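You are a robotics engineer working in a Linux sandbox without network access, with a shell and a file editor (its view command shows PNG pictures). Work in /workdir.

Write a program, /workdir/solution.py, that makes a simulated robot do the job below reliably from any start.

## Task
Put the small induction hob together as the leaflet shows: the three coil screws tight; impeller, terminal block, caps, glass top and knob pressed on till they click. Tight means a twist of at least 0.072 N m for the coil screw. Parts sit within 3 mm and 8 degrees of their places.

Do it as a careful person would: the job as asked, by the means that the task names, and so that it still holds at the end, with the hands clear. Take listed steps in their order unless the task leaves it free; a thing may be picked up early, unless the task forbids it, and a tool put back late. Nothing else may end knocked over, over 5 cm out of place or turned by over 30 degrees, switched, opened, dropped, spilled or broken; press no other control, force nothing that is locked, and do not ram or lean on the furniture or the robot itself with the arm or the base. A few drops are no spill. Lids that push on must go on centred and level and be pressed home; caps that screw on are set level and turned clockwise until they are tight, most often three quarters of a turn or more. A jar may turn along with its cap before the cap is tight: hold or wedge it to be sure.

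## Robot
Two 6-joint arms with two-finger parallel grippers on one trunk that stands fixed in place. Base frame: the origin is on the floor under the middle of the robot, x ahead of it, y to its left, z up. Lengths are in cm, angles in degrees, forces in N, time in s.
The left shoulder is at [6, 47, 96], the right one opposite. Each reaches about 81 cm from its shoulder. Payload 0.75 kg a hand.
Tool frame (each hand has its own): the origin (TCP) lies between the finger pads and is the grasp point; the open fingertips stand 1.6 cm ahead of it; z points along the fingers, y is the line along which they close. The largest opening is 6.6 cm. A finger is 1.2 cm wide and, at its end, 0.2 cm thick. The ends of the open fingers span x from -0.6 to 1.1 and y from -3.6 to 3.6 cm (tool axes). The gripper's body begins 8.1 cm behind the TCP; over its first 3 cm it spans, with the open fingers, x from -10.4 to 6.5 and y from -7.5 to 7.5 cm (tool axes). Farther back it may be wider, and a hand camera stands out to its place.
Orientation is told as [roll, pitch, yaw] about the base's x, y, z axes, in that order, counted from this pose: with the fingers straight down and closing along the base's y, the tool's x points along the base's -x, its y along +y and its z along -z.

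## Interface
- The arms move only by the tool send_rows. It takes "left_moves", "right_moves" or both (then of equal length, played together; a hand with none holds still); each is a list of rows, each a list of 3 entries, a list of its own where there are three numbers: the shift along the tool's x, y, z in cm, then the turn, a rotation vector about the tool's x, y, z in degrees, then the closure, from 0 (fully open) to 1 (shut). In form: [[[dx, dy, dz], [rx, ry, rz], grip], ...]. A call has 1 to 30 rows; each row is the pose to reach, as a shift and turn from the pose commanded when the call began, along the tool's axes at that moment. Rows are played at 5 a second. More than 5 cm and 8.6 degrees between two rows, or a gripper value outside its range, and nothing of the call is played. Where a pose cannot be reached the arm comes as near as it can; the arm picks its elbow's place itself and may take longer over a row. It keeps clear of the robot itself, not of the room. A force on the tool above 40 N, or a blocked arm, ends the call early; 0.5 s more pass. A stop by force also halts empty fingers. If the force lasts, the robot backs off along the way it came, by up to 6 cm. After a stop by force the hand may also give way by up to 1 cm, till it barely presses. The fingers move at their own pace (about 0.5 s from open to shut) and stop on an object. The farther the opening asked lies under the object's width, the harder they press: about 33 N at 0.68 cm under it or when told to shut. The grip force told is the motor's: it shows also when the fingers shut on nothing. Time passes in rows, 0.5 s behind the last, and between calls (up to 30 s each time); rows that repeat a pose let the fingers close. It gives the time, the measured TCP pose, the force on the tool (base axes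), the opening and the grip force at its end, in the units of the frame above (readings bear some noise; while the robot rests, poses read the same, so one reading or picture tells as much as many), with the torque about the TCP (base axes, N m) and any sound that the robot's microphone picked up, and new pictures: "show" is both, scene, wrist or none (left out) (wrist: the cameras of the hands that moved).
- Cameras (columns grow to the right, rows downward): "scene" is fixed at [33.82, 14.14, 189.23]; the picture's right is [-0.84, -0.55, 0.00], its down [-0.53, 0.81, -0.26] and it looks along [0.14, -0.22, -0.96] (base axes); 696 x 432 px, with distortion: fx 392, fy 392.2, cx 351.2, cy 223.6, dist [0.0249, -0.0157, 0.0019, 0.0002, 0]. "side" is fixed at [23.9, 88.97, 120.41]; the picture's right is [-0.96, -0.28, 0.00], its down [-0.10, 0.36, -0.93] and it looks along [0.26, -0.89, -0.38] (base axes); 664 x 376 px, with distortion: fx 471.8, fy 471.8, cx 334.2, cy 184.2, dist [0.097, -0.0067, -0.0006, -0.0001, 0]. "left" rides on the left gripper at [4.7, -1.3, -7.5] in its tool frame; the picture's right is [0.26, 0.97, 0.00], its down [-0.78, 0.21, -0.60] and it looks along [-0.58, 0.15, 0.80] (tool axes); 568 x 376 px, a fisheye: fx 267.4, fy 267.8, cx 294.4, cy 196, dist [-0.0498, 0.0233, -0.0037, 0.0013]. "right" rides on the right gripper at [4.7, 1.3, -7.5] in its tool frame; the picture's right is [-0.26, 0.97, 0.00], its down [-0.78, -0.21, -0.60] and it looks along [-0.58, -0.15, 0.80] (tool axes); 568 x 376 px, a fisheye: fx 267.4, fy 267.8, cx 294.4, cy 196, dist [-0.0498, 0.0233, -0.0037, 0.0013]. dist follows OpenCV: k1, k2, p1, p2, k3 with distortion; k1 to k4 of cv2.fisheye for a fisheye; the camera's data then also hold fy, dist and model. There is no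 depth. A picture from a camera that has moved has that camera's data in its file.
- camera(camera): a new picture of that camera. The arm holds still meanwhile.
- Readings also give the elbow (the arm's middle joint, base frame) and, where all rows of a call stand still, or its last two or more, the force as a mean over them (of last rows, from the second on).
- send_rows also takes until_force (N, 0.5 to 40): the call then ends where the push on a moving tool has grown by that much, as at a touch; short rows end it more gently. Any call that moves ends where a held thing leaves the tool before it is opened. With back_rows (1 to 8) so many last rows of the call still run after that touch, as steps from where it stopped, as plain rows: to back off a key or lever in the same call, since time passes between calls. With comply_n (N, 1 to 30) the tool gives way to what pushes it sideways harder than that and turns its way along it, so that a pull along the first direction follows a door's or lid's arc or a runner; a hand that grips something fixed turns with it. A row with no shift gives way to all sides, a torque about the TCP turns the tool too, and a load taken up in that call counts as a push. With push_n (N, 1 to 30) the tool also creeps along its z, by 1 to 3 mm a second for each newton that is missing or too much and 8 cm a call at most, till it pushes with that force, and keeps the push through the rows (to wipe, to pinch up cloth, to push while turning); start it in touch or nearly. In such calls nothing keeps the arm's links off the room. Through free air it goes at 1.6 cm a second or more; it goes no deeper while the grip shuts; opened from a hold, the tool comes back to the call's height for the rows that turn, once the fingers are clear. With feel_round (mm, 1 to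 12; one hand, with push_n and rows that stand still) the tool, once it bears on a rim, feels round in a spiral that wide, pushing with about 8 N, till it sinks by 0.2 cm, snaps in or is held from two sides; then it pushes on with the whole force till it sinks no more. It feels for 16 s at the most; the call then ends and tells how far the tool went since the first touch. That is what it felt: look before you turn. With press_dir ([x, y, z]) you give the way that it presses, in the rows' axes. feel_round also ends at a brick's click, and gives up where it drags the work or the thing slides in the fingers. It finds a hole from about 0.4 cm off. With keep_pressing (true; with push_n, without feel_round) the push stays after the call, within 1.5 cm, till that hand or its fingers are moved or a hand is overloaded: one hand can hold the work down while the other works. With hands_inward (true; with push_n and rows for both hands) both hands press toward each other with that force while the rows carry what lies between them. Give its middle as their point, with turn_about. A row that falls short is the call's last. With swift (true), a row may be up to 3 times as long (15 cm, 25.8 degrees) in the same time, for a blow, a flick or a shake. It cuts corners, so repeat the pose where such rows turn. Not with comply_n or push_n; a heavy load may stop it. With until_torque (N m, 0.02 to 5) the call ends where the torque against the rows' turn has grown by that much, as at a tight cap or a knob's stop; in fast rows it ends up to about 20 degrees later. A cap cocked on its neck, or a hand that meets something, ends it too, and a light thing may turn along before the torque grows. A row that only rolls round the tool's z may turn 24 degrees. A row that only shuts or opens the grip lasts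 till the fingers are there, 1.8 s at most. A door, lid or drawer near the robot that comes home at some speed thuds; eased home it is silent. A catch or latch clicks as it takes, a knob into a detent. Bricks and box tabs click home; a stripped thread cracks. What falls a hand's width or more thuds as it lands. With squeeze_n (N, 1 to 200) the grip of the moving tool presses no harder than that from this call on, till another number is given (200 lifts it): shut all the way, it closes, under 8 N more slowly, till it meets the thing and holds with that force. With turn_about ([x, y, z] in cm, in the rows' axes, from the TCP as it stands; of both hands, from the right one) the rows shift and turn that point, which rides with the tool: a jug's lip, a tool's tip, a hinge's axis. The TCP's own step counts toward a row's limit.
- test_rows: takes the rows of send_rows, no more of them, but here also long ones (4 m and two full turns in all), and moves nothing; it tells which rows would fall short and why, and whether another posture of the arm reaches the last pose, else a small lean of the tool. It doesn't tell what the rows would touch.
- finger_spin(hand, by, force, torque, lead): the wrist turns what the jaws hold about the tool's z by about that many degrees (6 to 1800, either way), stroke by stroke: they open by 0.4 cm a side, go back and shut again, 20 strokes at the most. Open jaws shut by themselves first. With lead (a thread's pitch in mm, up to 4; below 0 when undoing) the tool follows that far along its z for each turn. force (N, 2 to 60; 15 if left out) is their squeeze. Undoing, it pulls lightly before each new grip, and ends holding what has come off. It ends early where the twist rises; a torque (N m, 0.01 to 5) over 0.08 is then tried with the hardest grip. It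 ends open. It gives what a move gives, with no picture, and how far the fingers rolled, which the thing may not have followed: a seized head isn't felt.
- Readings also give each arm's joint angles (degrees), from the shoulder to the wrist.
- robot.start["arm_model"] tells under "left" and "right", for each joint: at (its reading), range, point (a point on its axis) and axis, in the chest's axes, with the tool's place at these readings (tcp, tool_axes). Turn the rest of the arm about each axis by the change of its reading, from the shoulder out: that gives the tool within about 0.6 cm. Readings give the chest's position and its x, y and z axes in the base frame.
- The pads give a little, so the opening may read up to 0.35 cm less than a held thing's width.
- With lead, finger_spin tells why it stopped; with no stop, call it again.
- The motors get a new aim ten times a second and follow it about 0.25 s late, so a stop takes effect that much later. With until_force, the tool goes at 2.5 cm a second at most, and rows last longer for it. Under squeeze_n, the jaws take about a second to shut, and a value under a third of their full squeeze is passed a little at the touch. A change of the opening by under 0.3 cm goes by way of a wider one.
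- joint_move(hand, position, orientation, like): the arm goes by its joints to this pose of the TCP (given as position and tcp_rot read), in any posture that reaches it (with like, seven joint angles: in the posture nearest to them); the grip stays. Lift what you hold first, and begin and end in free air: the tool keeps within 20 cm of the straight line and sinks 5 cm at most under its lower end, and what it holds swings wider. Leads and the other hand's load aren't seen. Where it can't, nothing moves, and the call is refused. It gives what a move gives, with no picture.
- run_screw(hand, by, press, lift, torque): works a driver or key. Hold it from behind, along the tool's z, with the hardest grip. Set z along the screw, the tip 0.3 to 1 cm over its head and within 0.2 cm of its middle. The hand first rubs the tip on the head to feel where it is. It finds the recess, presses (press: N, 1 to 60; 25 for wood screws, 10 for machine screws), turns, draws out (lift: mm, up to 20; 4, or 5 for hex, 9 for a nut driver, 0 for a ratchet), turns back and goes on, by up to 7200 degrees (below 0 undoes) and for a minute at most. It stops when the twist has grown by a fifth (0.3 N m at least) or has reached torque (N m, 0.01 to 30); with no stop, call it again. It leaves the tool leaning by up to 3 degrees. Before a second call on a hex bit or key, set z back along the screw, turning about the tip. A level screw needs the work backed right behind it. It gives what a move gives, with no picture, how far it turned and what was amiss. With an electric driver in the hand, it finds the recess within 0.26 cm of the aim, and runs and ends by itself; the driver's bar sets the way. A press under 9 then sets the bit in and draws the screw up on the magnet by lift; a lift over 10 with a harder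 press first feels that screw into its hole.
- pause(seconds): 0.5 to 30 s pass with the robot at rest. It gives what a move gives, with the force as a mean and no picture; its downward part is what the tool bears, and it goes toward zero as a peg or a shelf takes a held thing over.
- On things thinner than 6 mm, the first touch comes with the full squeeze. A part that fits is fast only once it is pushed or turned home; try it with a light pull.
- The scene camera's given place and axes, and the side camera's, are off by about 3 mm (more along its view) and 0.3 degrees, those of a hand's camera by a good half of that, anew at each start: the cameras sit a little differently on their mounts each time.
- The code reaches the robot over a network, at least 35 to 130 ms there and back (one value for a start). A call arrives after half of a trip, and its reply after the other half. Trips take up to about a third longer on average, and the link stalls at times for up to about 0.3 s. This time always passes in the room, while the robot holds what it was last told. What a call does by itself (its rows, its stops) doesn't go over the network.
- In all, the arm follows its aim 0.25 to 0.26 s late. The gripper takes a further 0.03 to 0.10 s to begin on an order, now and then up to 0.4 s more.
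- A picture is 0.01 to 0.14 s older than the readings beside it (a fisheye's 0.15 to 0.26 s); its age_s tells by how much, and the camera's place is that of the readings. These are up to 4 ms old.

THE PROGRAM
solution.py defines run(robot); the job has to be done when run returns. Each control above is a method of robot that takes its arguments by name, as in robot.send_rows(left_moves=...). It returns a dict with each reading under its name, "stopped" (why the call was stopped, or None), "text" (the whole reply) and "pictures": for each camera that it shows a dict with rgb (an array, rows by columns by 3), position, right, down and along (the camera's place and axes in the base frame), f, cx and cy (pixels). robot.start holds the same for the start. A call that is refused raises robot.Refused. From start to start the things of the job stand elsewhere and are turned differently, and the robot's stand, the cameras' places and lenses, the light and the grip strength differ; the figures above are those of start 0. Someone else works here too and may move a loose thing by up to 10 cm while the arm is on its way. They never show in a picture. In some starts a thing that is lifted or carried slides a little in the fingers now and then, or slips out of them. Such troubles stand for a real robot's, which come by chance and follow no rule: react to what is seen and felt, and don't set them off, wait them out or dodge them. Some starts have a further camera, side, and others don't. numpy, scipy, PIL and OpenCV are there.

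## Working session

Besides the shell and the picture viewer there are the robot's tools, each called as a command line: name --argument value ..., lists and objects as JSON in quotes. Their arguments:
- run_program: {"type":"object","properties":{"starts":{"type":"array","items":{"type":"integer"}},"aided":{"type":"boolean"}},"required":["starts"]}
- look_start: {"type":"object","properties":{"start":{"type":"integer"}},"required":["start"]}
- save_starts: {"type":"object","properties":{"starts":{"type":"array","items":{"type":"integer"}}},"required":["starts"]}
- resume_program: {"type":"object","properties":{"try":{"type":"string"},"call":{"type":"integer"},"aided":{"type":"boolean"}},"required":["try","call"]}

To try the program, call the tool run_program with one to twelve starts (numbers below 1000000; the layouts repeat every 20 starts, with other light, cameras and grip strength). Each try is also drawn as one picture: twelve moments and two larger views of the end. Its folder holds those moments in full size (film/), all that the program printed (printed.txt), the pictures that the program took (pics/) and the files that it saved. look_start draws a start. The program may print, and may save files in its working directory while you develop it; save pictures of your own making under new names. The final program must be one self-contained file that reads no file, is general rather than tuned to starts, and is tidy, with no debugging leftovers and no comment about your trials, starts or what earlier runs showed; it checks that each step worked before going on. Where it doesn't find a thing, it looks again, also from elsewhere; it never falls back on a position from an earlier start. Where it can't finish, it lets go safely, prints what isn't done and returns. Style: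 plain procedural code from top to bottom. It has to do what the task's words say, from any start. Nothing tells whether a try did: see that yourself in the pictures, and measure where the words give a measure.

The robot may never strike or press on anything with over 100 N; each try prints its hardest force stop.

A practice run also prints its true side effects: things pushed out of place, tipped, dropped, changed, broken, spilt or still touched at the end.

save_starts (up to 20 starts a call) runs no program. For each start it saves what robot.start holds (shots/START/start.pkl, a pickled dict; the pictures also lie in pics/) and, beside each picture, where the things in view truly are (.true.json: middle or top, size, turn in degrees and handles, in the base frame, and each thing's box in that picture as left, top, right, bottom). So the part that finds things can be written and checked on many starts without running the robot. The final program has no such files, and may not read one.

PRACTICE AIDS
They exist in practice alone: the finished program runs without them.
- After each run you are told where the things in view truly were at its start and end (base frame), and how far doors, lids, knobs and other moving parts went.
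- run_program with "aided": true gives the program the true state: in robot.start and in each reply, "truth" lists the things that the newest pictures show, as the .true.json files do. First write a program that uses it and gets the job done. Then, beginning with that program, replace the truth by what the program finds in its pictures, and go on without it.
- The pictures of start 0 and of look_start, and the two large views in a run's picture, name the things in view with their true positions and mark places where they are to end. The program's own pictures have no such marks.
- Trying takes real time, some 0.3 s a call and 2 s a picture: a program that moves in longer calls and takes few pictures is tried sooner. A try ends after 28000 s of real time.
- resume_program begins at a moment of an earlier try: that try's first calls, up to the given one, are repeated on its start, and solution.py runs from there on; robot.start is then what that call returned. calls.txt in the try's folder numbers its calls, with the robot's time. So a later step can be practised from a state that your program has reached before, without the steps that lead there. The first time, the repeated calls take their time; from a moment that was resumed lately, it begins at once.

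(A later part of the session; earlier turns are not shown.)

```bash
cd /workdir && cat src/c_arm.py src/i_screws.py
```

```text
# ----------------------------------------------------------------------------
# Arms: kinematics, errors of the readings, and moves through the joints' friction
# ----------------------------------------------------------------------------

UPPER_ARM = (5.955, 0.0, 30.0)
FOREARM = 30.0
HAND = 19.97
REACH = 59.6
DOWN = np.diag([-1.0, 1.0, -1.0, 1.0])
FINGERTIP = np.array([0.24, 0.0, 1.58])

# Lead of the command over the reading, for a joint that turns back and one that turns on,
# and its growth as the arm stretches out.
LEAD = np.array([[-0.2, -1.45, -0.85, -0.2, -0.2, -0.3], [0.2, -0.1, 0.1, 0.2, 0.15, 0.3]])
LEAD_GROWTH = np.array([[0, -0.95, -0.35, 0, 0, 0], [0, -0.2, 0.15, 0, 0, 0]])

# N cm per degree that a joint is held back from its command.
STIFFNESS = np.array([140, 420, 460, 55, 100, 30])

# Waist and elbow answer small commands worst.
STICKY = [0, 2]

arms = {}

# catches: how many have been heard to snap in and not to pop out again.
link = SimpleNamespace(robot=None, time=0.0, catches=0)


class Setback(Exception):
    """A step did not come off."""


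def forward(arm, q):
    elbow = shift(*arm.shoulder) @ turn(z=q[0]) @ turn(y=q[1]) @ shift(*UPPER_ARM) @ turn(y=q[2])
    return elbow @ shift(z=FOREARM) @ turn(z=q[3]) @ turn(y=q[4]) @ turn(z=q[5]) @ shift(z=HAND)


def wrist_of(arm, pose):
    """The wrist's place at true poses of the tool, counted from the shoulder."""
    return pose[..., :3, 3] - HAND * pose[..., :3, 2] - arm.shoulder - arm.errors[6:9]


def joints_for(arm, pose):
    wrist, upper = pose[:3, 3] - HAND * pose[:3, 2] - arm.shoulder, norm(UPPER_ARM)
    crank = bearing(UPPER_ARM[::-2])
    cosine = (wrist @ wrist - upper ** 2 - FOREARM ** 2) / (2 * upper * FOREARM)
    bend = np.degrees(np.arccos(np.clip(cosine, -1, 1)))
    waist = bearing(wrist)
    pitch = bearing((wrist[2], norm(wrist[:2]))) - bearing(polar(FOREARM, bend) + (upper, 0))
    hand = (turn(z=waist) @ turn(y=pitch + bend)).T @ pose
    return np.array([waist, pitch - crank, bend + crank, bearing(hand[:, 2]), tilt_of(hand),
                     bearing((-hand[2, 0], hand[2, 1]))])


def true_pose(arm, q):
    """Where the tool truly is at these joint readings."""
    return shift(*arm.errors[6:9]) @ forward(arm, q + arm.errors[:6])


def reading_for(arm, pose):
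    """The joint readings at which the tool truly has this pose."""
    return joints_for(arm, shift(*-arm.errors[6:9]) @ pose) - arm.errors[:6]


def within_reach(arm, pose):
    """The pose, drawn toward the shoulder as far as it has to be."""
    wrist = wrist_of(arm, pose)
    excess = norm(wrist[:2]) - np.sqrt(REACH ** 2 - wrist[2] ** 2)
    return shift(*polar(-max(excess, 0), bearing(wrist))) @ pose


def tip_of(pose):
    return pose[..., :3, :3] @ FINGERTIP + pose[..., :3, 3]


def pose_read(reply, hand):
    pose = shift(*reply[hand + "_position"])
    pose[:3, :3] = Rotation.from_euler("xyz", reply[hand + "_tcp_rot"], degrees=True).as_matrix()
    return pose @ DOWN


def take_readings(reply):
    link.time = reply["time"]
    link.catches += reply["text"].count("snap") - reply["text"].count(" pop")
    for hand, arm in arms.items():
        arm.q = joints_for(arm, pose_read(reply, hand))
        arm.pose = true_pose(arm, arm.q)
        arm.gap = reply[hand + "_finger_gap"]
        arm.grip_force = reply[hand + "_gripper_force"]
        arm.force = np.array(reply.get(hand + "_mean force", reply[hand + "_ft_force"]))


def connect(robot):
    link.robot = robot
    for hand in ("left", "right"):
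        shoulder = np.round(robot.start["chest position"], 1) + robot.start["arm_model"][hand]["point"][1]
        arms[hand] = SimpleNamespace(name=hand, shoulder=shoulder, errors=np.zeros(15), grip=0.0, load=np.zeros(3),
                                     command=None, cargo=None, held=None, lead_fix=np.zeros((2, 6)),
                                     mount=inv(pose_read(robot.start, hand)) @ given_pose(robot.start["pictures"][hand]))
    take_readings(robot.start)


def lead_to(arm, q):
    """The joint command that brings the arm to these readings against its friction and its load."""
    arm.edge = np.clip(arm.edge + (q - arm.aim) / 0.06, 0, 1)
    arm.aim = q
    stretch = (norm(wrist_of(arm, forward(arm, q))[:2]) - 35) / 20
    back, on = LEAD + stretch * LEAD_GROWTH + arm.lead_fix
    command = q + back + (on - back) * arm.edge
    if arm.load.any():
        levers = np.degrees([tip_of(forward(arm, q + step)) - tip_of(forward(arm, q)) for step in np.eye(6)])
        command += levers @ arm.load / STIFFNESS
    return command


def regain(arm):
    """Make the commanded pose known again, as it is not at first and after a stop."""
    if arm.command is None:
        arm.aim, arm.edge = arm.q, np.full(6, 0.5)
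        command = forward(arm, lead_to(arm, arm.q))
        angles = Rotation.from_matrix((command @ DOWN)[:3, :3]).as_euler("xyz", degrees=True)
        take_readings(link.robot.joint_move(hand=arm.name, position=command[:3, 3].tolist(), orientation=angles.tolist()))
        arm.command = command


def aimed(arm):
    """The true pose that the arm was last sent to."""
    regain(arm)
    return true_pose(arm, arm.aim)


def row_of(arm, step):
    return [step[:3].round(3).tolist(), step[3:].round(3).tolist(), arm.grip]


def follow(paths, **options):
    """Play lists of true poses, about one row each, with one hand or both; gives the last reply."""
    moving = [arms[hand] for hand in paths]
    for arm in moving:
        regain(arm)
    rows = [[arm.command for arm in moving]]
    for poses in zip(*paths.values()):
        last = rows[-1]
        steps = np.array([six_of(inv(start) @ forward(arm, lead_to(arm, reading_for(arm, pose))))
                          for arm, start, pose in zip(moving, last, poses)])
        count = int((norm(steps.reshape(-1, 2, 3), axis=2) / (4.7, 8.3)).max()) + 1
        rows += [[start @ nudge(step * (i + 1) / count) for start, step in zip(last, steps)] for i in range(count)]
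    for chunk in np.array_split(rows[1:], np.ceil((len(rows) - 1) / 24)):
        moves = {}
        for arm, poses in zip(moving, chunk.swapaxes(0, 1)):
            steps = [six_of(inv(arm.command) @ pose).round(2) for pose in poses]
            moves[arm.name + "_moves"] = [row_of(arm, step) for step in steps]
            arm.command = arm.command @ nudge(steps[-1])
        reply = link.robot.send_rows(**moves, **options)
        take_readings(reply)
        if reply["stopped"] or "out of reach" in reply["text"]:
            for arm in moving:
                arm.command, arm.load = None, np.zeros(3)
            raise Setback(reply["stopped"] or "out of reach")
    return reply


def easing(length):
    """Shares of a way that is so many full rows long, with ever shorter rows at its end."""
    left, step = [0.0], 0.08
    while left[-1] + 1.2 * step < length:
        left.append(left[-1] + step)
        step = min(2.3 * step, 1)
    return 1 - np.array(left[::-1]) / max(length, 1e-6)


def way_between(arm, start, goal, step):
    """Poses along which the wrist goes straight in plan, the tool climbs evenly and its roll stays clear of the stops."""
    ends = []
    for end in (start, goal):
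        heading = bearing(wrist_of(arm, end))
        lean = polar(tilt_of(end @ DOWN), bearing(end[:, 2]) - 90)
        yaw = yaw_of(turn(*-lean) @ end @ DOWN)
        ends.append(np.r_[carry(end, (0, 0, -HAND))[:2], end[2, 3], lean, heading + wrap(yaw - heading)])
    change = ends[1] - ends[0]
    poses = []
    for share in easing(max(norm((goal - start)[:3, 3]) / step, norm(change[3:]) / 7.5)):
        x, y, z, *lean, yaw = ends[0] + share * change
        pose = shift(x, y) @ turn(*lean) @ turn(z=yaw) @ DOWN @ shift(z=HAND)
        poses.append(within_reach(arm, shift(z=z - pose[2, 3]) @ pose))
    return poses


def go(arm, pose, step=3.0):
    follow({arm.name: way_between(arm, aimed(arm), pose, step)})


def go_through(stops, step=3.0):
    """Take one hand or both, in step, through equally many poses."""
    paths = {hand: [aimed(arms[hand])] for hand in stops}
    for goals in zip(*stops.values()):
        ways = [way_between(arms[hand], paths[hand][-1], goal, step) for hand, goal in zip(stops, goals)]
        count = max(map(len, ways))
        for hand, way in zip(stops, ways):
            paths[hand] += way + way[-1:] * (count - len(way))
    follow({hand: path[1:] for hand, path in paths.items()})


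def stay(arm, rows=1, **options):
    return follow({arm.name: [aimed(arm)] * rows}, **options)


def roll(arm, by, step=22.5, about=(0, 0, 0), sway=0.0, **options):
    """Roll the hand clockwise about the line from its wrist to a point in its frame, toward which it sways by
    a distance meanwhile; gives whether the torque stopped it."""
    regain(arm)
    axis = np.add(about, (0, 0, HAND))
    steps = [shift(z=-HAND) @ turn(*share * by * axis / norm(axis)) @ turn(y=np.degrees(share * sway / axis[2])) @ shift(z=HAND)
             for share in np.linspace(0, 1, int(abs(by) / step) + 2)[1:]]
    reply = link.robot.send_rows(**{arm.name + "_moves": [row_of(arm, six_of(step)) for step in steps]}, **options)
    take_readings(reply)
    arm.aim, arm.command = arm.q, None if reply["stopped"] else arm.command @ steps[-1]
    if reply["stopped"] and "torque grew" not in reply["stopped"]:
        raise Setback(reply["stopped"])
    return bool(reply["stopped"])


def working_point(arm, pose):
    """The foot of what the hand holds, or else its fingertips, at this pose of the tool."""
    return tip_of(pose) if arm.held is None else (pose @ arm.held)[:3, 3]


def miss(arm, pose):
    """How far the working point is from where this pose has it."""
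    return working_point(arm, arm.pose) - working_point(arm, pose)


def learn_lead(arm):
    """After a move through free air: correct the lead by what the joints that were to turn fell short."""
    short = np.clip(arm.aim - arm.q, -0.8, 0.8) * (abs(arm.edge - 0.5) > 0.05)
    arm.lead_fix = np.clip(0.97 * arm.lead_fix + short * (0.15 + 0.27 * np.array([1 - arm.edge, arm.edge])), -1.5, 1.5)
    arm.aim = arm.q


def creep(arm, pose):
    """Make a short move in which the hand tilts a little about its working point, so that the sticky joints can rest."""
    pivot = shift(*working_point(arm, pose))

    def tilted(angles):
        return pivot @ turn(*angles) @ inv(pivot) @ pose

    angles = least_squares(lambda angles: (reading_for(arm, tilted(angles)) - arm.aim)[STICKY], (0, 0)).x
    arm.edge[STICKY] = 0.5
    follow({arm.name: [tilted(angles.clip(-2, 2))]})


def home_in(arm, pose, heights):
    """Come down to these heights over a pose, correcting on the way, unless something bars it."""
    for height in heights:
        learn_lead(arm)
        creep(arm, shift(z=height) @ pose)
        if arm.force[2] > 10 and miss(arm, pose)[2] > height + 0.5:
            return
    for tolerance in (0.08, 0.1, 0.12):
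        if arm.force[2] < 6 and norm(miss(arm, shift(z=heights[-1]) @ pose) * (1, 1, 0.2 if heights[-1] else 0.6)) > tolerance:
            learn_lead(arm)
            creep(arm, shift(z=heights[-1]) @ pose)


def lower(arm, pose):
    """Go down through a pose in short steps till something bears the hand; gives how far above the pose that is."""
    height, push, free = miss(arm, pose)[2], 0.0, max(arm.force[2], 2)
    while push < 4 and height > -1.4:
        arm.aim, arm.load = arm.q, np.array([0, 0, -push])
        creep(arm, shift(z=height - 0.25) @ pose)
        before, height = height, miss(arm, pose)[2]
        push = max(push + 8 * (0.2 - before + height), -0.5)
        if arm.force[2] > free + 3.5 and before - height < 0.15:
            break
    arm.aim, arm.load = arm.q, np.zeros(3)
    note("lowered", push, miss(arm, pose), arm.force)
    return height


def relax(hands):
    """Leave the joints to their friction where they are, so that the hands neither push nor rise."""
    for arm in hands:
        arm.aim, arm.edge, arm.load = arm.q, np.full(6, 0.5), np.array([0, 0, -1.8])
    follow({arm.name: [aimed(arm)] for arm in hands})


def closure(gap):
    return float(np.clip(1 - gap / 6.58, 0, 1))


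def set_gap(hands, gap, force=200):
    for arm in hands:
        arm.grip = closure(gap)
    follow({arm.name: [aimed(arm)] * 2 for arm in hands}, squeeze_n=force)


def hand_at(tip, yaw, lean=0.0):
    """Tool pose with the fingertips at a point, its camera facing along yaw, leaning that way."""
    return shift(*tip) @ turn(z=yaw) @ turn(y=-lean) @ DOWN @ shift(*-FINGERTIP)


# ----------------------------------------------------------------------------
# The screwdriver
# ----------------------------------------------------------------------------

# The driver in the tool's frame as it is picked up: aslant, with the handle's widest place between the pads.
PICKED = shift(z=0.6) @ turn(y=138) @ turn(z=90) @ shift(z=-BELLY)

# N m: where a screw begins to bite, and where it is surely tight.
SNUG, TIGHT = 0.06, 0.14

# How far the wrist rolls to either side.
STROKE = 150


def swung(held, angle):
    """The held driver, swung between the pads about its widest place."""
    pivot = shift(*carry(held, (0, 0, BELLY)))
    return pivot @ turn(y=angle) @ inv(pivot) @ held


def see_driver(arm):
    """Correct the driver's pose in the hand; gives the view with the driver masked."""
    view, fits = look(arm), []
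    for angle in sorted(range(-60, 61, 4), key=abs):
        if abs(angle) <= 16 or max(fit[0] for fit in fits) < 0.64:
            driver = thing_at(moved(UPRIGHT_DRIVER, 0, 0, -BELLY), view.tool.pose @ swung(arm.held, angle) @ shift(z=BELLY))
            fits.append((refit(driver, [view], (0.05, 0.25, 0.3, 2, 1, 1)), driver))
    support, driver = max(fits, key=lambda fit: fit[0])
    if support < 0.5:
        raise Setback("the screwdriver is not seen in the hand")
    arm.held = inv(view.tool.pose) @ driver.pose @ shift(z=-BELLY)
    note("driver", round(support, 2), arm.held[:3, 3], carry(arm.held, (0, 0, BELLY)), arm.gap)
    mark()
    return blank_out([view], [driver])[0]


def see_lying(arm):
    """Correct the lying driver's place by a close picture."""
    arm.grip = closure(4.8)
    travel({arm.name: bench.driver.pose @ hand_at((0, 0, 6), -90, -15)})
    lying = thing_at(UPRIGHT_DRIVER, bench.driver.pose @ LYING)
    support = refit(lying, [look(arm)], (0.5, 0.08, 0.5, 0.7, 4, 0.5))
    note("lying", support, six_of(inv(bench.driver.pose) @ lying.pose @ inv(LYING)))
    if support < 0.6:
        raise Setback("the screwdriver is not where it was")
    bench.driver.pose = shift(z=bench.driver.pose[2, 3] - level()) @ on_board(lying.pose @ inv(LYING))


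def beside_board(pose):
    """The place on the table beyond the board's nearer end."""
    local = inv(bench.board.pose) @ pose
    local[1:3, 3] = np.sign(local[1, 3]) * (BOARD[0].hy + 9), BOARD[0].z0
    return bench.board.pose @ local


def take_driver(arm):
    """Pick the lying driver up by its handle, aslant."""
    see_lying(arm)
    goal = bench.driver.pose @ LYING @ inv(PICKED)
    go_through({arm.name: [shift(z=z) @ goal for z in (4.5, 3)]})
    home_in(arm, goal, (2.4, 1.6, 0.7, 0))
    if miss(arm, goal)[2] > 0.5:
        raise Setback("the fingers find no room round the screwdriver")
    set_gap([arm], 0)
    if abs(arm.gap - 3.35) > 0.3:
        raise Setback("the fingers missed the screwdriver")
    arm.cargo, arm.held = bench.driver, PICKED
    go(arm, shift(z=7) @ goal, 1.5)


def straightening(held, count):
    """Holds through which the driver swings till its tip is on the wrist's axis."""
    belly = carry(held, (0, 0, BELLY))
    angle = -np.degrees(np.arcsin(belly[0] / BELLY)) - bearing((held[:3, 3] - belly)[::-2])
    return [swung(held, part) for part in np.linspace(0, angle, count)]


def straighten_driver(arm):
    """Stand the held driver on its tip and, with a loose grip, swing the hand upright over it."""
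    spot = bench.driver.pose @ shift(y=-1)
    for force in (6, 8, 10, 12):
        go(arm, shift(z=1.5) @ spot @ inv(arm.held))
        lower(arm, spot @ inv(arm.held))
        standing = shift(*working_point(arm, arm.pose)) @ turn(z=yaw_of(spot))
        holds = straightening(arm.held, 16)
        set_gap([arm], 0, 12)
        arm.load, arm.held = np.array([0, 0, -force]), holds[-1]
        follow({arm.name: [standing @ inv(hold) for hold in holds]})
        for _ in range(2):
            note("swing", miss(arm, standing @ inv(arm.held)), arm.force)
            follow({arm.name: [shift(*-miss(arm, standing @ inv(arm.held))[:2]) @ aimed(arm)]})
        note("swing", miss(arm, standing @ inv(arm.held)), arm.force)
        relax([arm])
        set_gap([arm], 0)
        arm.load = np.zeros(3)
        go(arm, shift(z=1.5) @ aimed(arm), 0.6)
        see_driver(arm)
        if abs(arm.held[0, 3]) < 0.4:
            return
    raise Setback("the screwdriver does not come straight")


def move_driver(place):
    """Carry the lying driver to another place, by its handle or else by its shank."""
    driver = bench.driver
    way = best_way(driver, inv(bench.base.pose) @ place)
    note("----", "driver", way.arm.name, round(tilt_of(way.take @ DOWN)), way.grip.width)
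    pick_up(driver, way.arm, way.grip, way.take)
    set_down(way.arm, place)
    let_go([way.arm], way.grip.opening)
    driver.pose, driver.stray = place, True
    see_lying(way.arm)


def lay_driver_down(arm, place):
    """Set the upright driver's tip down at a place, and lower the handle so that it swings flat."""
    bench.driver.pose = place
    if arm.held[0, 3] > 1.3:
        straighten_driver(arm)
    last = bench.driver.pose @ LYING @ inv(PICKED) @ shift(*carry(PICKED - arm.held, (0, 0, BELLY)))
    arc = [bench.driver.pose @ shift(0, *polar(BELLY, rise) - polar(BELLY, 10)) @ inv(bench.driver.pose) @ last for rise in np.linspace(50, 12, 14)]
    travel({arm.name: shift(z=2) @ arc[0]})
    go(arm, arc[0], 0.5)
    follow({arm.name: arc})
    let_go([arm], 4.8)
    see_lying(arm)


def drive_screw(arm, place):
    """Run a screw down with quick strokes of the wrist till it bites, then with slow ones till it is tight."""
    head = np.add(place, (0, 0, 1.6))

    def pose_at(height):
        point = carry(bench.base.pose, head)
        axis = turn(z=bearing(point - arm.shoulder)) @ turn(y=-driving_lean(arm, point))
        return shift(z=height) @ shift(*point) @ axis @ turn(z=STROKE) @ DOWN @ shift(*-arm.held[:3, 3])

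    travel({arm.name: pose_at(2.5)})
    snug = tight = False
    for _ in range(18):
        go(arm, pose_at(1.2), 1)
        confirm(bench.base, [see_driver(arm)], 0.15)
        mark()
        tip = arm.held[:3, 3]
        if tight and norm(tip[:2]) < 1.3:
            return
        if norm(tip[:2]) > 1.1 or abs(tip[2] - BELLY - 0.1) > 1:
            raise Setback("the screwdriver has shifted in the hand")
        home_in(arm, pose_at(0), (0.8, 0.5))
        touch = head[2] + lower(arm, pose_at(0))
        note("touch", round(touch, 2), miss(arm, pose_at(0)), arm.force)
        if touch < place[2] + 0.45:
            raise Setback("there is no screw under the screwdriver")
        head[2] = np.clip(touch, head[2] - 0.25, head[2] + 0.1)
        if snug:
            stopped = roll(arm, 130, 4.5, tip, until_torque=TIGHT)
        else:
            stopped = roll(arm, 2 * STROKE, 15.5, tip, np.clip(tip[0], -0.5, 0.5), until_torque=SNUG, swift=True)
        depth = working_point(arm, arm.pose)[2] - carry(bench.base.pose, place)[2]
        note("rolled", snug, stopped, arm.q[5], np.r_[miss(arm, pose_at(0))[:2], depth + 3.1], arm.force)
        tight = snug and stopped and 0.45 < depth < 1.3
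        snug = stopped
        go(arm, shift(z=2.2) @ arm.pose, 0.8)
        roll(arm, -STROKE - arm.q[5])
    raise Setback("a screw does not get tight")


def tighten(place):
    """Take the driver, tighten one screw, and lay the driver down again."""
    arm = nearest_arm(bench.driver)
    take_driver(arm)
    try:
        straighten_driver(arm)
        drive_screw(arm, place)
    finally:
        if arm.gap > 2:
            lay_driver_down(arm, bench.driver_home)
```

```bash
cd /workdir && cat src/b2_kit.py final.py mk.sh; ls; ls runs 2>/dev/null | tail -5; cat dev/pics.py
```

```text
# ----------------------------------------------------------------------------
# The kit: each shape stands on its own origin, the way it sits in the hob
# ----------------------------------------------------------------------------

COIL_MIDDLE = np.array([2.5, 0.0])
FAN_MIDDLE = (9.2, -7.5)
STRIP_X, SHAFT_Y, STUD_YS = -11.8, -4.8, (5.5, 2.9)
COIL_ANGLES = (0, 120, 240)
COIL_POSTS = [COIL_MIDDLE + polar(8, angle) for angle in COIL_ANGLES]
MODULE_PEGS = [(8.0, -1.9), (2.4, 9.5)]
STRIP_PEGS = [(STRIP_X, 7.7), (STRIP_X, -7.7)]
HANDLE_X = 0.9
WALL = SimpleNamespace(x=14.38, y=11.88, top=4.8, bottom=0.9, floor=1.2)

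BOARD = [block(0, 0, 19, 45, -1.2, 0, "to")]
BASE = [
    block(0, 0, WALL.x, WALL.y, WALL.bottom, WALL.top - 0.2, "r", 1.0),
    block(0, 0, WALL.x, WALL.y, WALL.bottom, WALL.floor, "o"),
    *[block(side * WALL.x, 0, 0.12, 12, WALL.bottom, WALL.top - 0.2, "o") for side in (1, -1)],
    *[block(0, side * WALL.y, 14.5, 0.12, WALL.bottom, WALL.top - 0.2, "o") for side in (1, -1)],
    *[circle(*FAN_MIDDLE, radius, WALL.floor) for radius in (1.5, 1.78, 2.13, 2.41, 2.78, 3.05)],
    *[drum(*post, 0.66, WALL.floor, 3.6) for post in COIL_POSTS],
    *[circle(*post, 0.21, 3.6) for post in COIL_POSTS],
    *[block(*(post + polar(0.98, angle + side)), 0.5, 0.06, 3.4, 4.0, "to", yaw=angle)
      for post, angle in zip(COIL_POSTS, COIL_ANGLES) for side in (90, -90)],
    *[block(2.5, -7.5 + side * 2.9, 0.5, 0.43, WALL.floor, 2.35) for side in (1, -1)],
    *[drum(x, y, 0.2, 1.2, 1.9, "so") for x, y in ((12.2, -4.5), (6.2, -10.5), (12.2, 8.1), (12.2, 5.9))],
    *[drum(x, y, 0.6, WALL.floor, 1.45, "to") for x, y in MODULE_PEGS],
    *[drum(10.4 - x, y, 0.5, WALL.floor, 1.45, "to") for x, y in MODULE_PEGS],
    *[drum(x, y, 0.6, WALL.floor, 3.95) for x, y in STRIP_PEGS],
    *[drum(*peg, 0.23, z, z + 0.7, "s") for pegs, z in ((MODULE_PEGS, 1.5), (STRIP_PEGS, 3.95)) for peg in pegs],
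    block(STRIP_X, 0, 0.6, 5.5, WALL.floor, 3.95),
]
GLASS = [
    block(0, 0, 14.4, 12, 0.65, 2.55, "tbo", 1.2),
    *[block(HANDLE_X, side * 12.8, 2.47, 0.75, 1.2, 2.3, "to", 0.3) for side in (1, -1)],
    circle(*COIL_MIDDLE, 7.25, 2.55), circle(*COIL_MIDDLE, 7.0, 2.55), *[circle(STRIP_X, y, 0.9, 2.55) for y in STUD_YS],
    circle(STRIP_X, SHAFT_Y, 0.48, 2.55), block(STRIP_X, -0.6, 0.95, 1.68, 2.55, 2.55, "t"),
]
DRIVER = [block(0, 1.7, 1.7, 1.7, 0, 1.6, "to", 0.8), block(0, -0.8, 1.35, 0.7, 0, 2.2, "to", 0.2),
          block(0, -3.7, 0.25, 2.2, 0, 0.75, "to"), block(0, 1, 1.0, 2.0, 0, 3.3, "o")]
UPRIGHT_DRIVER = [
    drum(0, 0, 0.26, 0.05, 1.35, "bso"), drum(0, 0, 0.25, 1.35, 4.5, "so"), block(0, 0, 1.35, 1.3, 4.47, 5.5, "tbs", 1.05),
    block(0, 0, 1.68, 1.64, 6.9, 8.67, "ts", 1.25), drum(0, 0, 1.3, 4.47, 6.4, "o"), drum(0, 0, 1.62, 6.6, 9.0, "o"),
]
LYING = shift(0, -5.9, 0.42) @ turn(x=-82)
BELLY = 7.2
TERMINAL = [block(0, 0, 0.8, 1.8, 0, 1.2), block(0, 0, 0.7, 0.48, 1.2, 1.65),
            circle(0, 1.1, 0.24, 1.2), circle(0, -1.1, 0.24, 1.2)]
FAN_FRAME = [
    block(0, 0, 3.5, 3.5, 0, 0.3, "tbo", 0.4), drum(0, 0, 1.1, 0.3, 0.7), drum(0, 0, 3.3, 0.3, 1.65, "ts"),
    circle(0, 0, 3.03, 1.65), drum(0, 0, 0.2, 0.7, 1.6, "o"), circle(3, 3, 0.25, 0.3), circle(-3, -3, 0.25, 0.3),
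    *[block(*polar(3.16, angle), 0.14, 0.85, 0.3, 1.65, "o", yaw=angle) for angle in range(0, 360, 30)],
]
BAFFLE = [block(0, 0, 0.15, 3, 0, 2.3)]
IMPELLER = [drum(0, 0, 1.2, 0.85, 1.3, "to"), drum(0, 0, 2.8, 0.1, 0.85, "o")]
STRIP = [
    block(0, 0, 1.6, 8.5, 0, 0.16, "to"), block(0, -0.6, 0.72, 1.46, 0.16, 1.38), block(0, SHAFT_Y, 0.69, 0.7, 0.16, 0.73),
    drum(0, SHAFT_Y, 0.29, 0.73, 3.8, "so"), *[drum(0, y, 0.38, 0.16, 0.6, "so") for y in STUD_YS],
    circle(0, 7.7, 0.24, 0.16), circle(0, -7.7, 0.24, 0.16),
]
MODULE = [
    block(0, 0, 3.6, 6.5, 0, 0.16, "to"), block(-0.53, -1.2, 2.15, 1.7, 0.16, 1.87),
    block(-1.43, -5, 1.6, 0.7, 0.16, 1.7), block(2.38, 4.4, 0.6, 1.4, 0.16, 1.55), drum(-0.43, 3, 1.28, 0.16, 1.0, "o"),
    circle(2.8, -5.7, 0.24, 0.16), circle(-2.8, 5.7, 0.24, 0.16),
]
CAP = [drum(0, 0, 0.6, 0, 1.08)]
SPRING = [drum(0, 0, 0.55, 0, 1.65)]
COIL = [
    drum(0, 0, 6.7, 0, 0.5, "tbo"), circle(0, 0, 2.3, 0.5), drum(0, 0, 1.5, 0.5, 1.2, "to"), circle(0, 0, 0.85, 1.2),
    *[block(*polar(7.7, angle), 1.2, 0.7, 0, 0.4, "tbo", yaw=angle) for angle in COIL_ANGLES],
    *[circle(*polar(8, angle), 0.24, 0.4) for angle in COIL_ANGLES],
    *[block(*polar(4.5, angle), 2.3, 0.28, 0.5, 0.8, "to", yaw=angle) for angle in range(0, 360, 60)],
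]
SCREW = [circle(0, 0, 0.3, 1.17), drum(0, 0, 0.37, 0.95, 1.1, "b"), drum(0, 0, 0.38, 0.7, 0.95, "o"), drum(0, 0, 0.25, 0, 0.7, "bso")]
HOLDER = [drum(0, 0, 0.79, 0.12, 1.5), circle(0, 0, 0.39, 1.48)]
SENSOR = [drum(0, 0, 0.7, 1.28, 1.4, "to"), drum(0, 0, 0.8, 0.82, 1.28), drum(0, 0, 0.35, 0, 0.82, "o")]
KNOB = [drum(0, 0, 1.45, 0, 1.5)]

# Weights on the logarithms of red, green and blue that tell a part's colour from the board's.
PALE, RED, WARM, ANY = (-5, 0, 5), (3, -3, 0), (3, 0, -3), None

# tip: where the fingertips go; yaws: the ways that the hand may face (None: the part may be turned at will);
# width and opening: of the jaws; lean: how far the hand may lean.
Grip = namedtuple("Grip", "tip yaws width opening lean", defaults=(35,))
ALL_ROUND = range(0, 360, 15)

# period: the turn after which it looks the same (0: round); feet: heights at which it may stand;
# rest: what it is laid out on.
Kind = namedtuple("Kind", "shape period tint grips feet rest", defaults=((), (0,), ()))


def slats(half_length, offset):
    return [block(0, side * offset, half_length, 0.25, -1, 0, "o") for side in (1, -1)]


# In the order in which they are looked for.
KINDS = {
    "glass top": Kind(GLASS, 360, ANY),
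    "base": Kind(BASE, 360, ANY),
    "coil": Kind(COIL, 120, ANY, [Grip((0, 0, 0.62), ALL_ROUND, 2.95, 3.8)], (1, 0), slats(7.4, 4.5)),
    "power module": Kind(MODULE, 360, ANY, [Grip((-0.53, -1.2, 0.7), (90, -90), 4.35, 5.3)], (1, 0), slats(2.9, 3.64)),
    "key strip": Kind(STRIP, 360, ANY, [Grip((0, -0.6, 0.4), (90, -90), 1.4, 2.3)], (1, 0), slats(1.3, 4.76)),
    "fan frame": Kind(FAN_FRAME, 180, WARM, [Grip((*polar(3.13, angle), 0.55), (angle + 90, angle - 90), 0.25, 1.4)
                                             for angle in range(0, 360, 30)]),
    "screwdriver": Kind(DRIVER, 360, ANY, [Grip((0, 1.3, 0.6), (90, -90), 3.35, 4.6), Grip((0, -3, 0.35), (90, -90), 0.45, 1.4)]),
    "knob": Kind(KNOB, 0, PALE, [Grip((0, 0, 0.4), ALL_ROUND, 2.85, 3.8)]),
    "impeller": Kind(IMPELLER, 0, PALE, [Grip((0, 0, 0.9), None, 2.3, 3.2)]),
    "terminal block": Kind(TERMINAL, 180, WARM, [Grip((0, 0, 0.35), (0, 180), 3.55, 4.5), Grip((0, 0, 0.35), (90, -90), 1.55, 2.4)]),
    "air baffle": Kind(BAFFLE, 180, PALE, [Grip((0, 0, 1.1), (90, -90), 0.2, 1.4)], rest=[block(0, 0, 0.9, 3.8, 0, 0.8, "o")]),
    "sensor holder": Kind(HOLDER, 0, PALE, [Grip((0, 0, 0.85), None, 1.5, 2.4)]),
    "heat sensor": Kind(SENSOR, 0, PALE, [Grip((0, 0, 0.98), None, 1.45, 2.4)], (0.1,), [block(0, 0, 1.1, 1.1, -0.1, 0.8, "o")]),
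    "cap": Kind(CAP, 0, RED, [Grip((0, 0, 0.3), None, 1.1, 1.9)]),
    "spring": Kind(SPRING, 0, PALE, [Grip((0, 0, 0.6), None, 1.1, 1.9)]),
    "screw": Kind(SCREW, 0, PALE, [Grip((0, 0, 0.8), None, 0.8, 1.5, 14)], rest=[block(0, 0, 1, 1.5, 0, 0.5, "o")]),
}
COUNTS = {"cap": 4, "spring": 2, "screw": 3}

# The leaflet's steps inside the base: the part, its seat, and how it is made fast.
STEPS = [
    ("terminal block", (12.2, 7, WALL.floor), "click"),
    ("fan frame", (*FAN_MIDDLE, WALL.floor), "set"),
    ("air baffle", (2.5, -7.5, WALL.floor), "set"),
    ("impeller", (*FAN_MIDDLE, WALL.floor + 0.8), "click"),
    ("power module", (5.2, 3.8, 1.47), "set"),
    ("key strip", (STRIP_X, 0, 3.95), "set"),
    *[("cap", (*peg, 4.11), "click") for peg in STRIP_PEGS],
    *[("cap", (*peg, 1.63), "click") for peg in MODULE_PEGS],
    *[("spring", (STRIP_X, y, 4.11), "set") for y in STUD_YS],
    ("coil", (*COIL_MIDDLE, 3.6), "set"),
    *[("screw", (*COIL_POSTS[number], 3.5), "set") for number in (1, 0, 2)],
    *[("screwdriver", (*COIL_POSTS[number], 3.1), "drive") for number in (0, 2, 1)],
    ("sensor holder", (*COIL_MIDDLE, 4.0), "set"),
    ("heat sensor", (*COIL_MIDDLE, 4.65), "set"),
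]


import re,subprocess,ast
subprocess.run(['./mk.sh'],cwd='/workdir',stdout=subprocess.DEVNULL)
s=open('/workdir/solution.py').read()
s=''.join(l for l in s.splitlines(True) if not re.match(r'\s+(note|mark|keep)\(',l))
def rep(a,b):
    global s
    assert s.count(a)==1,(a,s.count(a));s=s.replace(a,b)
rep('''    before = part.pose
    support = refit(part, views, np.multiply(spread, (1, 1, 1, 1, 1, bool(KINDS[part.name].period) + 1e-4)), bench.things + bench.rests)
    return support
''','''    """Correct a part's pose by pictures, leaving the turn of a round one alone; gives the support for it."""
    return refit(part, views, np.multiply(spread, (1, 1, 1, 1, 1, bool(KINDS[part.name].period) + 1e-4)), bench.things + bench.rests)
''')
rep('    before = thing.pose\n','')
rep('robot=None, time=0.0, ','robot=None, ')
rep('    link.time = reply["time"]\n','')
rep('        arm.grip_force = reply[hand + "_gripper_force"]\n','')
open('/workdir/solution.py','w').write(s.rstrip()+'\n');ast.parse(s)
print(len(s.splitlines()),'lines; longest',max(map(len,s.splitlines())))
#!/bin/bash
# mk.sh [harness] : builds solution.py
cd /workdir; cat $(ls src/*.py | sed 's/b_/b1_/' | sort | sed 's/b1_/b_/') ${1:+dev/spy.py dev/$1.py} > solution.py; python -m py_compile solution.py && wc -l solution.py
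__pycache__
dev
final.py
mk.sh
pics
runs
shots
solution.py
src
start0
067_start66
067_start67
067_start68
067_start69
067_start70
# pics.py folder cols scale n... : pictures by call number (a-b for all in a range)
import sys,glob,cv2,numpy as np,os
d=glob.glob('/workdir/runs/'+sys.argv[1].replace(':','_start'))[0]
F=sorted(glob.glob(d+'/pics/*.png'),key=lambda f:int(os.path.basename(f).split('_')[0]));N=[int(os.path.basename(f).split('_')[0]) for f in F]
if len(sys.argv)==2: print(' '.join(os.path.basename(f).split('.')[0].replace('_left','L').replace('_right','R') for f in F));sys.exit()
cols,sc=int(sys.argv[2]),float(sys.argv[3]);ims=[]
for a in sys.argv[4:]:
    c='c' in a;a=a.strip('c');lo,hi=map(int,a.split('-')) if '-' in a else (int(a),)*2
    for f,n in zip(F,N):
        if lo<=n<=hi:
            im=cv2.imread(f)[::-1,::-1];h,w=im.shape[:2]
            if c: im=im[int(h*.45):int(h*.95),int(w*.25):int(w*.75)]
            im=cv2.resize(im,(int(568*sc),int(376*sc)),interpolation=cv2.INTER_CUBIC);cv2.putText(im,os.path.basename(f)[:-4],(5,20),0,.6,(0,255,255),2);ims.append(im)
ims+=[0*ims[0]]*(-len(ims)%cols)
cv2.imwrite('/tmp/a.png',np.vstack([np.hstack(ims[i:i+cols]) for i in range(0,len(ims),cols)]))
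```

```bash
cd /workdir && ls runs/067_start70 runs/067_start70/film; cat runs/067_start70/printed.txt; cat runs/067_start65/printed.txt; cat src/f_plan.py | sed -n 1,189p
```

```text
runs/067_start70:
calls.txt
film
film.png
pics
printed.txt
solution.py

runs/067_start70/film:
00_0s.png
01_50s.png
02_133s.png
03_279s.png
04_450s.png
05_690s.png
06_950s.png
07_1168s.png
08_1440s.png
09_1980s.png
10_2437s.png
11_2885s.png
Could not fit the fan frame: the fan frame is not where it was.
Could not tighten a screw: stopped in row 7 (left hand): the held thing left the tool; the commanded pose is now the measured one.
Could not tighten a screw: the screwdriver has shifted in the hand.
The hob is put together.
Could not fit the spring: the spring is not where it was.
Could not fit the spring: the screw is nowhere to be seen.
Could not fit the spring: the fingers missed the spring.
Could not fit the spring: the fingers missed the spring.
Could not fit the spring: the fingers missed the spring.
Could not fit the spring: the fingers missed the spring.
Could not fit the spring: the fingers missed the spring.
Could not fit the screw: the fingers missed the screw.
Could not fit the screw: the screw is not where it was.
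Could not fit the screw: the screw is nowhere to be seen.
Could not fit the screw: the screw is nowhere to be seen.
Could not fit the screw: the screw is nowhere to be seen.
Could not fit the screw: the screw is nowhere to be seen.
Could not fit the screw: the screw is nowhere to be seen.
Could not fit the screw: the screw is nowhere to be seen.
Not done: fit the screw, fit the screw, fit the screw, tighten a screw, tighten a screw, tighten a screw, fit the sensor holder, fit the heat sensor, lay the screwdriver aside, set the glass top on, press the glass top home, fit the knob, put the screwdriver back.
# ----------------------------------------------------------------------------
# Planning: how to hold each part, and where the base has to stand for it
# ----------------------------------------------------------------------------

LEANS = np.array([0, 8, 14, 20, 25, 30, 35])
BASE_PLAN = [block(0, 0, 14.5, 12, 0, WALL.top)]

# Gripper's body, hand camera and bracket: least and most x, half width, and nearest z in the tool's frame.
BODY = [(-3.5, 3.5, 7.5, -8.1), (2.5, 6.8, 3.5, -7.0), (-10.4, -3, 2.6, -8.5)]

# take: the tool in the part's frame as it is picked up; put: the same as it is set in.
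Way = namedtuple("Way", "arm grip take put cost")


@functools.cache
def hand_cloud(gap):
    corners = finger_sections(gap, np.arange(FINGER[0, 0], FINGER[-1, 0], -0.35))
    points = [corners.reshape(-1, 3), ((corners + corners[:, :, [1, 3, 0, 2]]) / 2).reshape(-1, 3)]
    for x0, x1, half, z in BODY:
        points.append(list(itertools.product(np.linspace(x0, x1, 6), np.arange(-half, half + 0.1, half / round(half)), (z, z - 2.5))))
    return np.vstack(points)


def clearance(poses, gap, things):
    """Room to spare round the hand at each pose; the farther from the fingertips, the more is asked for."""
    cloud = hand_cloud(gap)
    margins = np.minimum(0.12 * (FINGERTIP[2] - cloud[:, 2]), 0.6)
    points = cloud @ poses[:, :3, :3].swapaxes(1, 2) + poses[:, None, :3, 3]
    room = np.ones(points.shape[:2])
    for thing in things:
        local = carry(inv(thing.pose), points)
        near = (local[..., 2] < max(solid.z1 for solid in thing.shape) + 1.5) & (norm(local[..., :2], axis=-1) < radius_of(thing.shape) + 1.5)
        room[near] = np.minimum(room[near], distance_to(thing.shape, local[near]))
    return (room - margins).min(1)


def radius_of(shape):
    return max(norm(outline(solid)[0], axis=1).max() for solid in shape)


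def strain(arm, poses):
    """How awkward it is for an arm to work at each pose: stretched out, or with the wrist rolled far or nearly straight."""
    wrists = wrist_of(arm, poses)
    stretch = norm(wrists, axis=-1)
    roll = abs(wrap(bearing(poses[..., :2, 1].T) - 90 - bearing(wrists.T))).T
    outward = (poses[..., :2, 2] * wrists[..., :2]).sum(-1) / norm(wrists[..., :2], axis=-1)
    bend = np.degrees(np.arccos(outward) + np.arcsin(wrists[..., 2] / stretch) - np.arccos(np.minimum(stretch / REACH, 1)))
    cost = (np.maximum(stretch - 54, 0) / 3) ** 2 + np.maximum(stretch - 58, 0) ** 2
    cost += (roll / 150) ** 2 + (np.maximum(30 - bend, 0) / 10) ** 2
    return np.where((stretch < REACH - 0.3) & (roll < 155) & (bend > 14), cost, np.inf)


def distance_in_plan(plan, poses, points):
    points = points[np.unique((points[:, :2] / 0.6).round(), axis=0, return_index=True)[1]]
    plan = [solid._replace(z0=-99, z1=99) for solid in plan]
    return np.concatenate([distance_to(plan, (points - some[:, None, :3, 3]) @ some[:, :3, :3]).min(1)
                           for some in np.array_split(poses, len(poses) // 1000 + 1)])


def room_for(plan, poses, things):
    """How far a shape stays from the things, seen from above, at each of its poses."""
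    room = np.full(len(poses), np.inf)
    for thing in things:
        points = np.vstack([outline(solid)[0] for solid in thing.shape if "o" in solid.use])
        points = carry(thing.pose, np.insert(points, 2, 0, axis=1))
        points = points[cdist(points[:, :2], poses[:, :2, 3]).min(1) < radius_of(plan) + 2]
        if len(points):
            room = np.minimum(room, distance_in_plan(plan, poses, points))
    return room


def inside_board(points):
    """How far points lie inside the board's rim."""
    return (BOARD[0][2:4] - abs(carry(inv(bench.board.pose), points)[..., :2])).min(-1)


def stands_firm(poses):
    """Whether the base has all its feet on the board."""
    feet = np.array([(x, y, 0) for x in (12.7, -12.7) for y in (10.3, -10.3)])
    return (inside_board(feet @ poses[:, :3, :3].swapaxes(1, 2) + poses[:, None, :3, 3]) > -0.2).all(1)


def lying_about():
    """All that is on the board beside the hob."""
    return [thing for thing in bench.things if thing is not bench.base] + bench.rests


def pose_grid(xs, ys, yaws):
    return np.array([shift(x, y) @ turn(z=yaw) for x, y, yaw in itertools.product(xs, ys, yaws)])


def turning_place():
    """Where the base can turn right round, well clear of the things and hanging least over the board's rim."""
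    places = bench.home @ pose_grid(np.arange(-8, 8, 0.25), np.arange(-8, 8, 0.25), [0])
    rooms = np.array([room_for([drum(0, 0, radius_of(BASE_PLAN), 0, 1)], places, [thing]) for thing in lying_about()])
    merit = 10 * np.minimum(rooms.min(0), 0.8) + 0.4 * np.minimum(rooms, 2).sum(0)
    merit += inside_board(places[:, :3, 3]) - 0.1 * norm((places - bench.home)[:, :2, 3], axis=1)
    return places[merit.argmax(), :3, 3]


def grasp(point, yaw, lean):
    """The tool in a part's frame, with the lowest corner of the fingertips at a point's height."""
    sine = np.sin(np.radians(lean))
    return hand_at(np.add(point, (*polar(min(1.2 * sine, 0.3), yaw), 0.53 * sine)), yaw, lean)


def ways_to_fit(part, seat, hob, loose):
    """All the ways to hold a part that are clear both where it lies and at its seat among the hob's parts."""
    ways = []
    for grip in KINDS[part.name].grips:
        for lean in LEANS[LEANS <= grip.lean]:
            grasps = np.array([grasp(grip.tip, yaw, lean) for yaw in grip.yaws or ALL_ROUND])
            room_here = clearance(part.pose @ grasps, grip.opening, loose)
            room_there = clearance(seat @ grasps, grip.opening, [thing_at(hob, np.eye(4))])
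            for arm in arms.values():
                costs = np.where(room_here > 0, strain(arm, part.pose @ grasps), np.inf) + (lean / 18) ** 2 + norm(grip.tip[:2])
                for i in np.flatnonzero(room_there > 0):
                    k = i if grip.yaws else costs.argmin()
                    if costs[k] < np.inf:
                        ways.append(Way(arm, grip, grasps[k], grasps[i], costs[k]))
    return ways


def costs_of(ways, part, seat, stations, margin):
    """The cost of each way (rows) with the base at each station (columns), where its wall may bar the pick."""
    costs = np.full((len(ways) + 1, len(stations)), np.inf)
    for row, way in zip(costs, ways):
        row[:] = way.cost + strain(way.arm, stations @ seat @ way.put)
        close = (row < np.inf) & (norm((stations - part.pose)[:, :2, 3], axis=1) < 35)
        points = carry(part.pose @ way.take, hand_cloud(way.grip.opening))
        points = points[points[:, 2] < level() + WALL.top + 0.6]
        row[close] += np.where(distance_in_plan(BASE_PLAN, stations[close], points) < margin, np.inf, 0)
    return costs


def driving_lean(arm, heads):
    """How far the driver has to lean for the arm to reach screw heads at these points."""
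    length = HAND + BELLY + 0.5
    wrists = heads + (0, 0, length) - arm.shoulder - arm.errors[6:9]
    return np.degrees(np.maximum(norm(wrists[..., :2], axis=-1) - np.sqrt(57.6 ** 2 - wrists[..., 2] ** 2), 0) / length)


def next_of(name, things):
    """Of the things of a kind, the one that is most in the base's way."""
    return min((thing for thing in things if thing.name == name), key=lambda thing: norm((thing.pose - bench.home)[:3, 3]))


def nearest_arm(thing):
    return min(arms.values(), key=lambda arm: norm(thing.pose[:3, 3] - arm.shoulder))


def plan_stations(steps):
    """The base's pose for each of the steps that makes the whole of them easiest, counting its moves."""
    middle = turning_place()
    offsets = pose_grid(np.arange(-11, 3, 0.5), np.arange(-12, 12, 0.5), range(0, 360, 30))
    stations = shift(*middle) @ turn(z=yaw_of(bench.home)) @ offsets
    stations = np.array([bench.base.pose, *[pose for pose in stations[stands_firm(stations)] if not is_near(pose, bench.base.pose, 1)]])
    loose = lying_about()
    hob = bench.base.shape
    free = {id(thing): room_for(BASE_PLAN, stations, [thing]) > 0.45 for thing in loose}
    yaws = np.array([yaw_of(station) for station in stations]).round()
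    tables = []
    for name, place, how in steps:
        usable = np.all(list(free.values()), axis=0)
        usable[0] = True
        loose = [thing for thing in loose if id(thing) in free]
        part = next_of(name, loose)
        if how == "drive":
            leans = driving_lean(nearest_arm(part), (stations @ (*place, 1))[:, :3])
            tables.append(np.where(usable, np.where(leans < 8, (leans / 3.6) ** 2, 100), 1e3))
            continue
        costs = np.full(len(stations), 1e3)
        ways = ways_to_fit(part, shift(*place), hob, loose)
        costs[usable] = costs_of(ways, part, shift(*place), stations[usable], 1.2).min(0).clip(0, 100)
        tables.append(costs)
        hob = hob + moved(part.shape, *place)
        del free[id(part)]
    ahead, choices = np.zeros(len(stations)), []
    for costs in tables[::-1]:
        here = costs + ahead
        ahead, choice = here.copy(), np.arange(len(stations))
        for yaw in set(yaws):
            elsewhere = here + 1.5 + abs(wrap(yaws - yaw)) / 30
            better = (yaws == yaw) & (here > elsewhere.min())
            ahead[better], choice[better] = elsewhere.min(), elsewhere.argmin()
        choices.append(choice)
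    return stations[list(itertools.accumulate(choices[::-1], lambda at, choice: choice[at], initial=0))[1:]]
```

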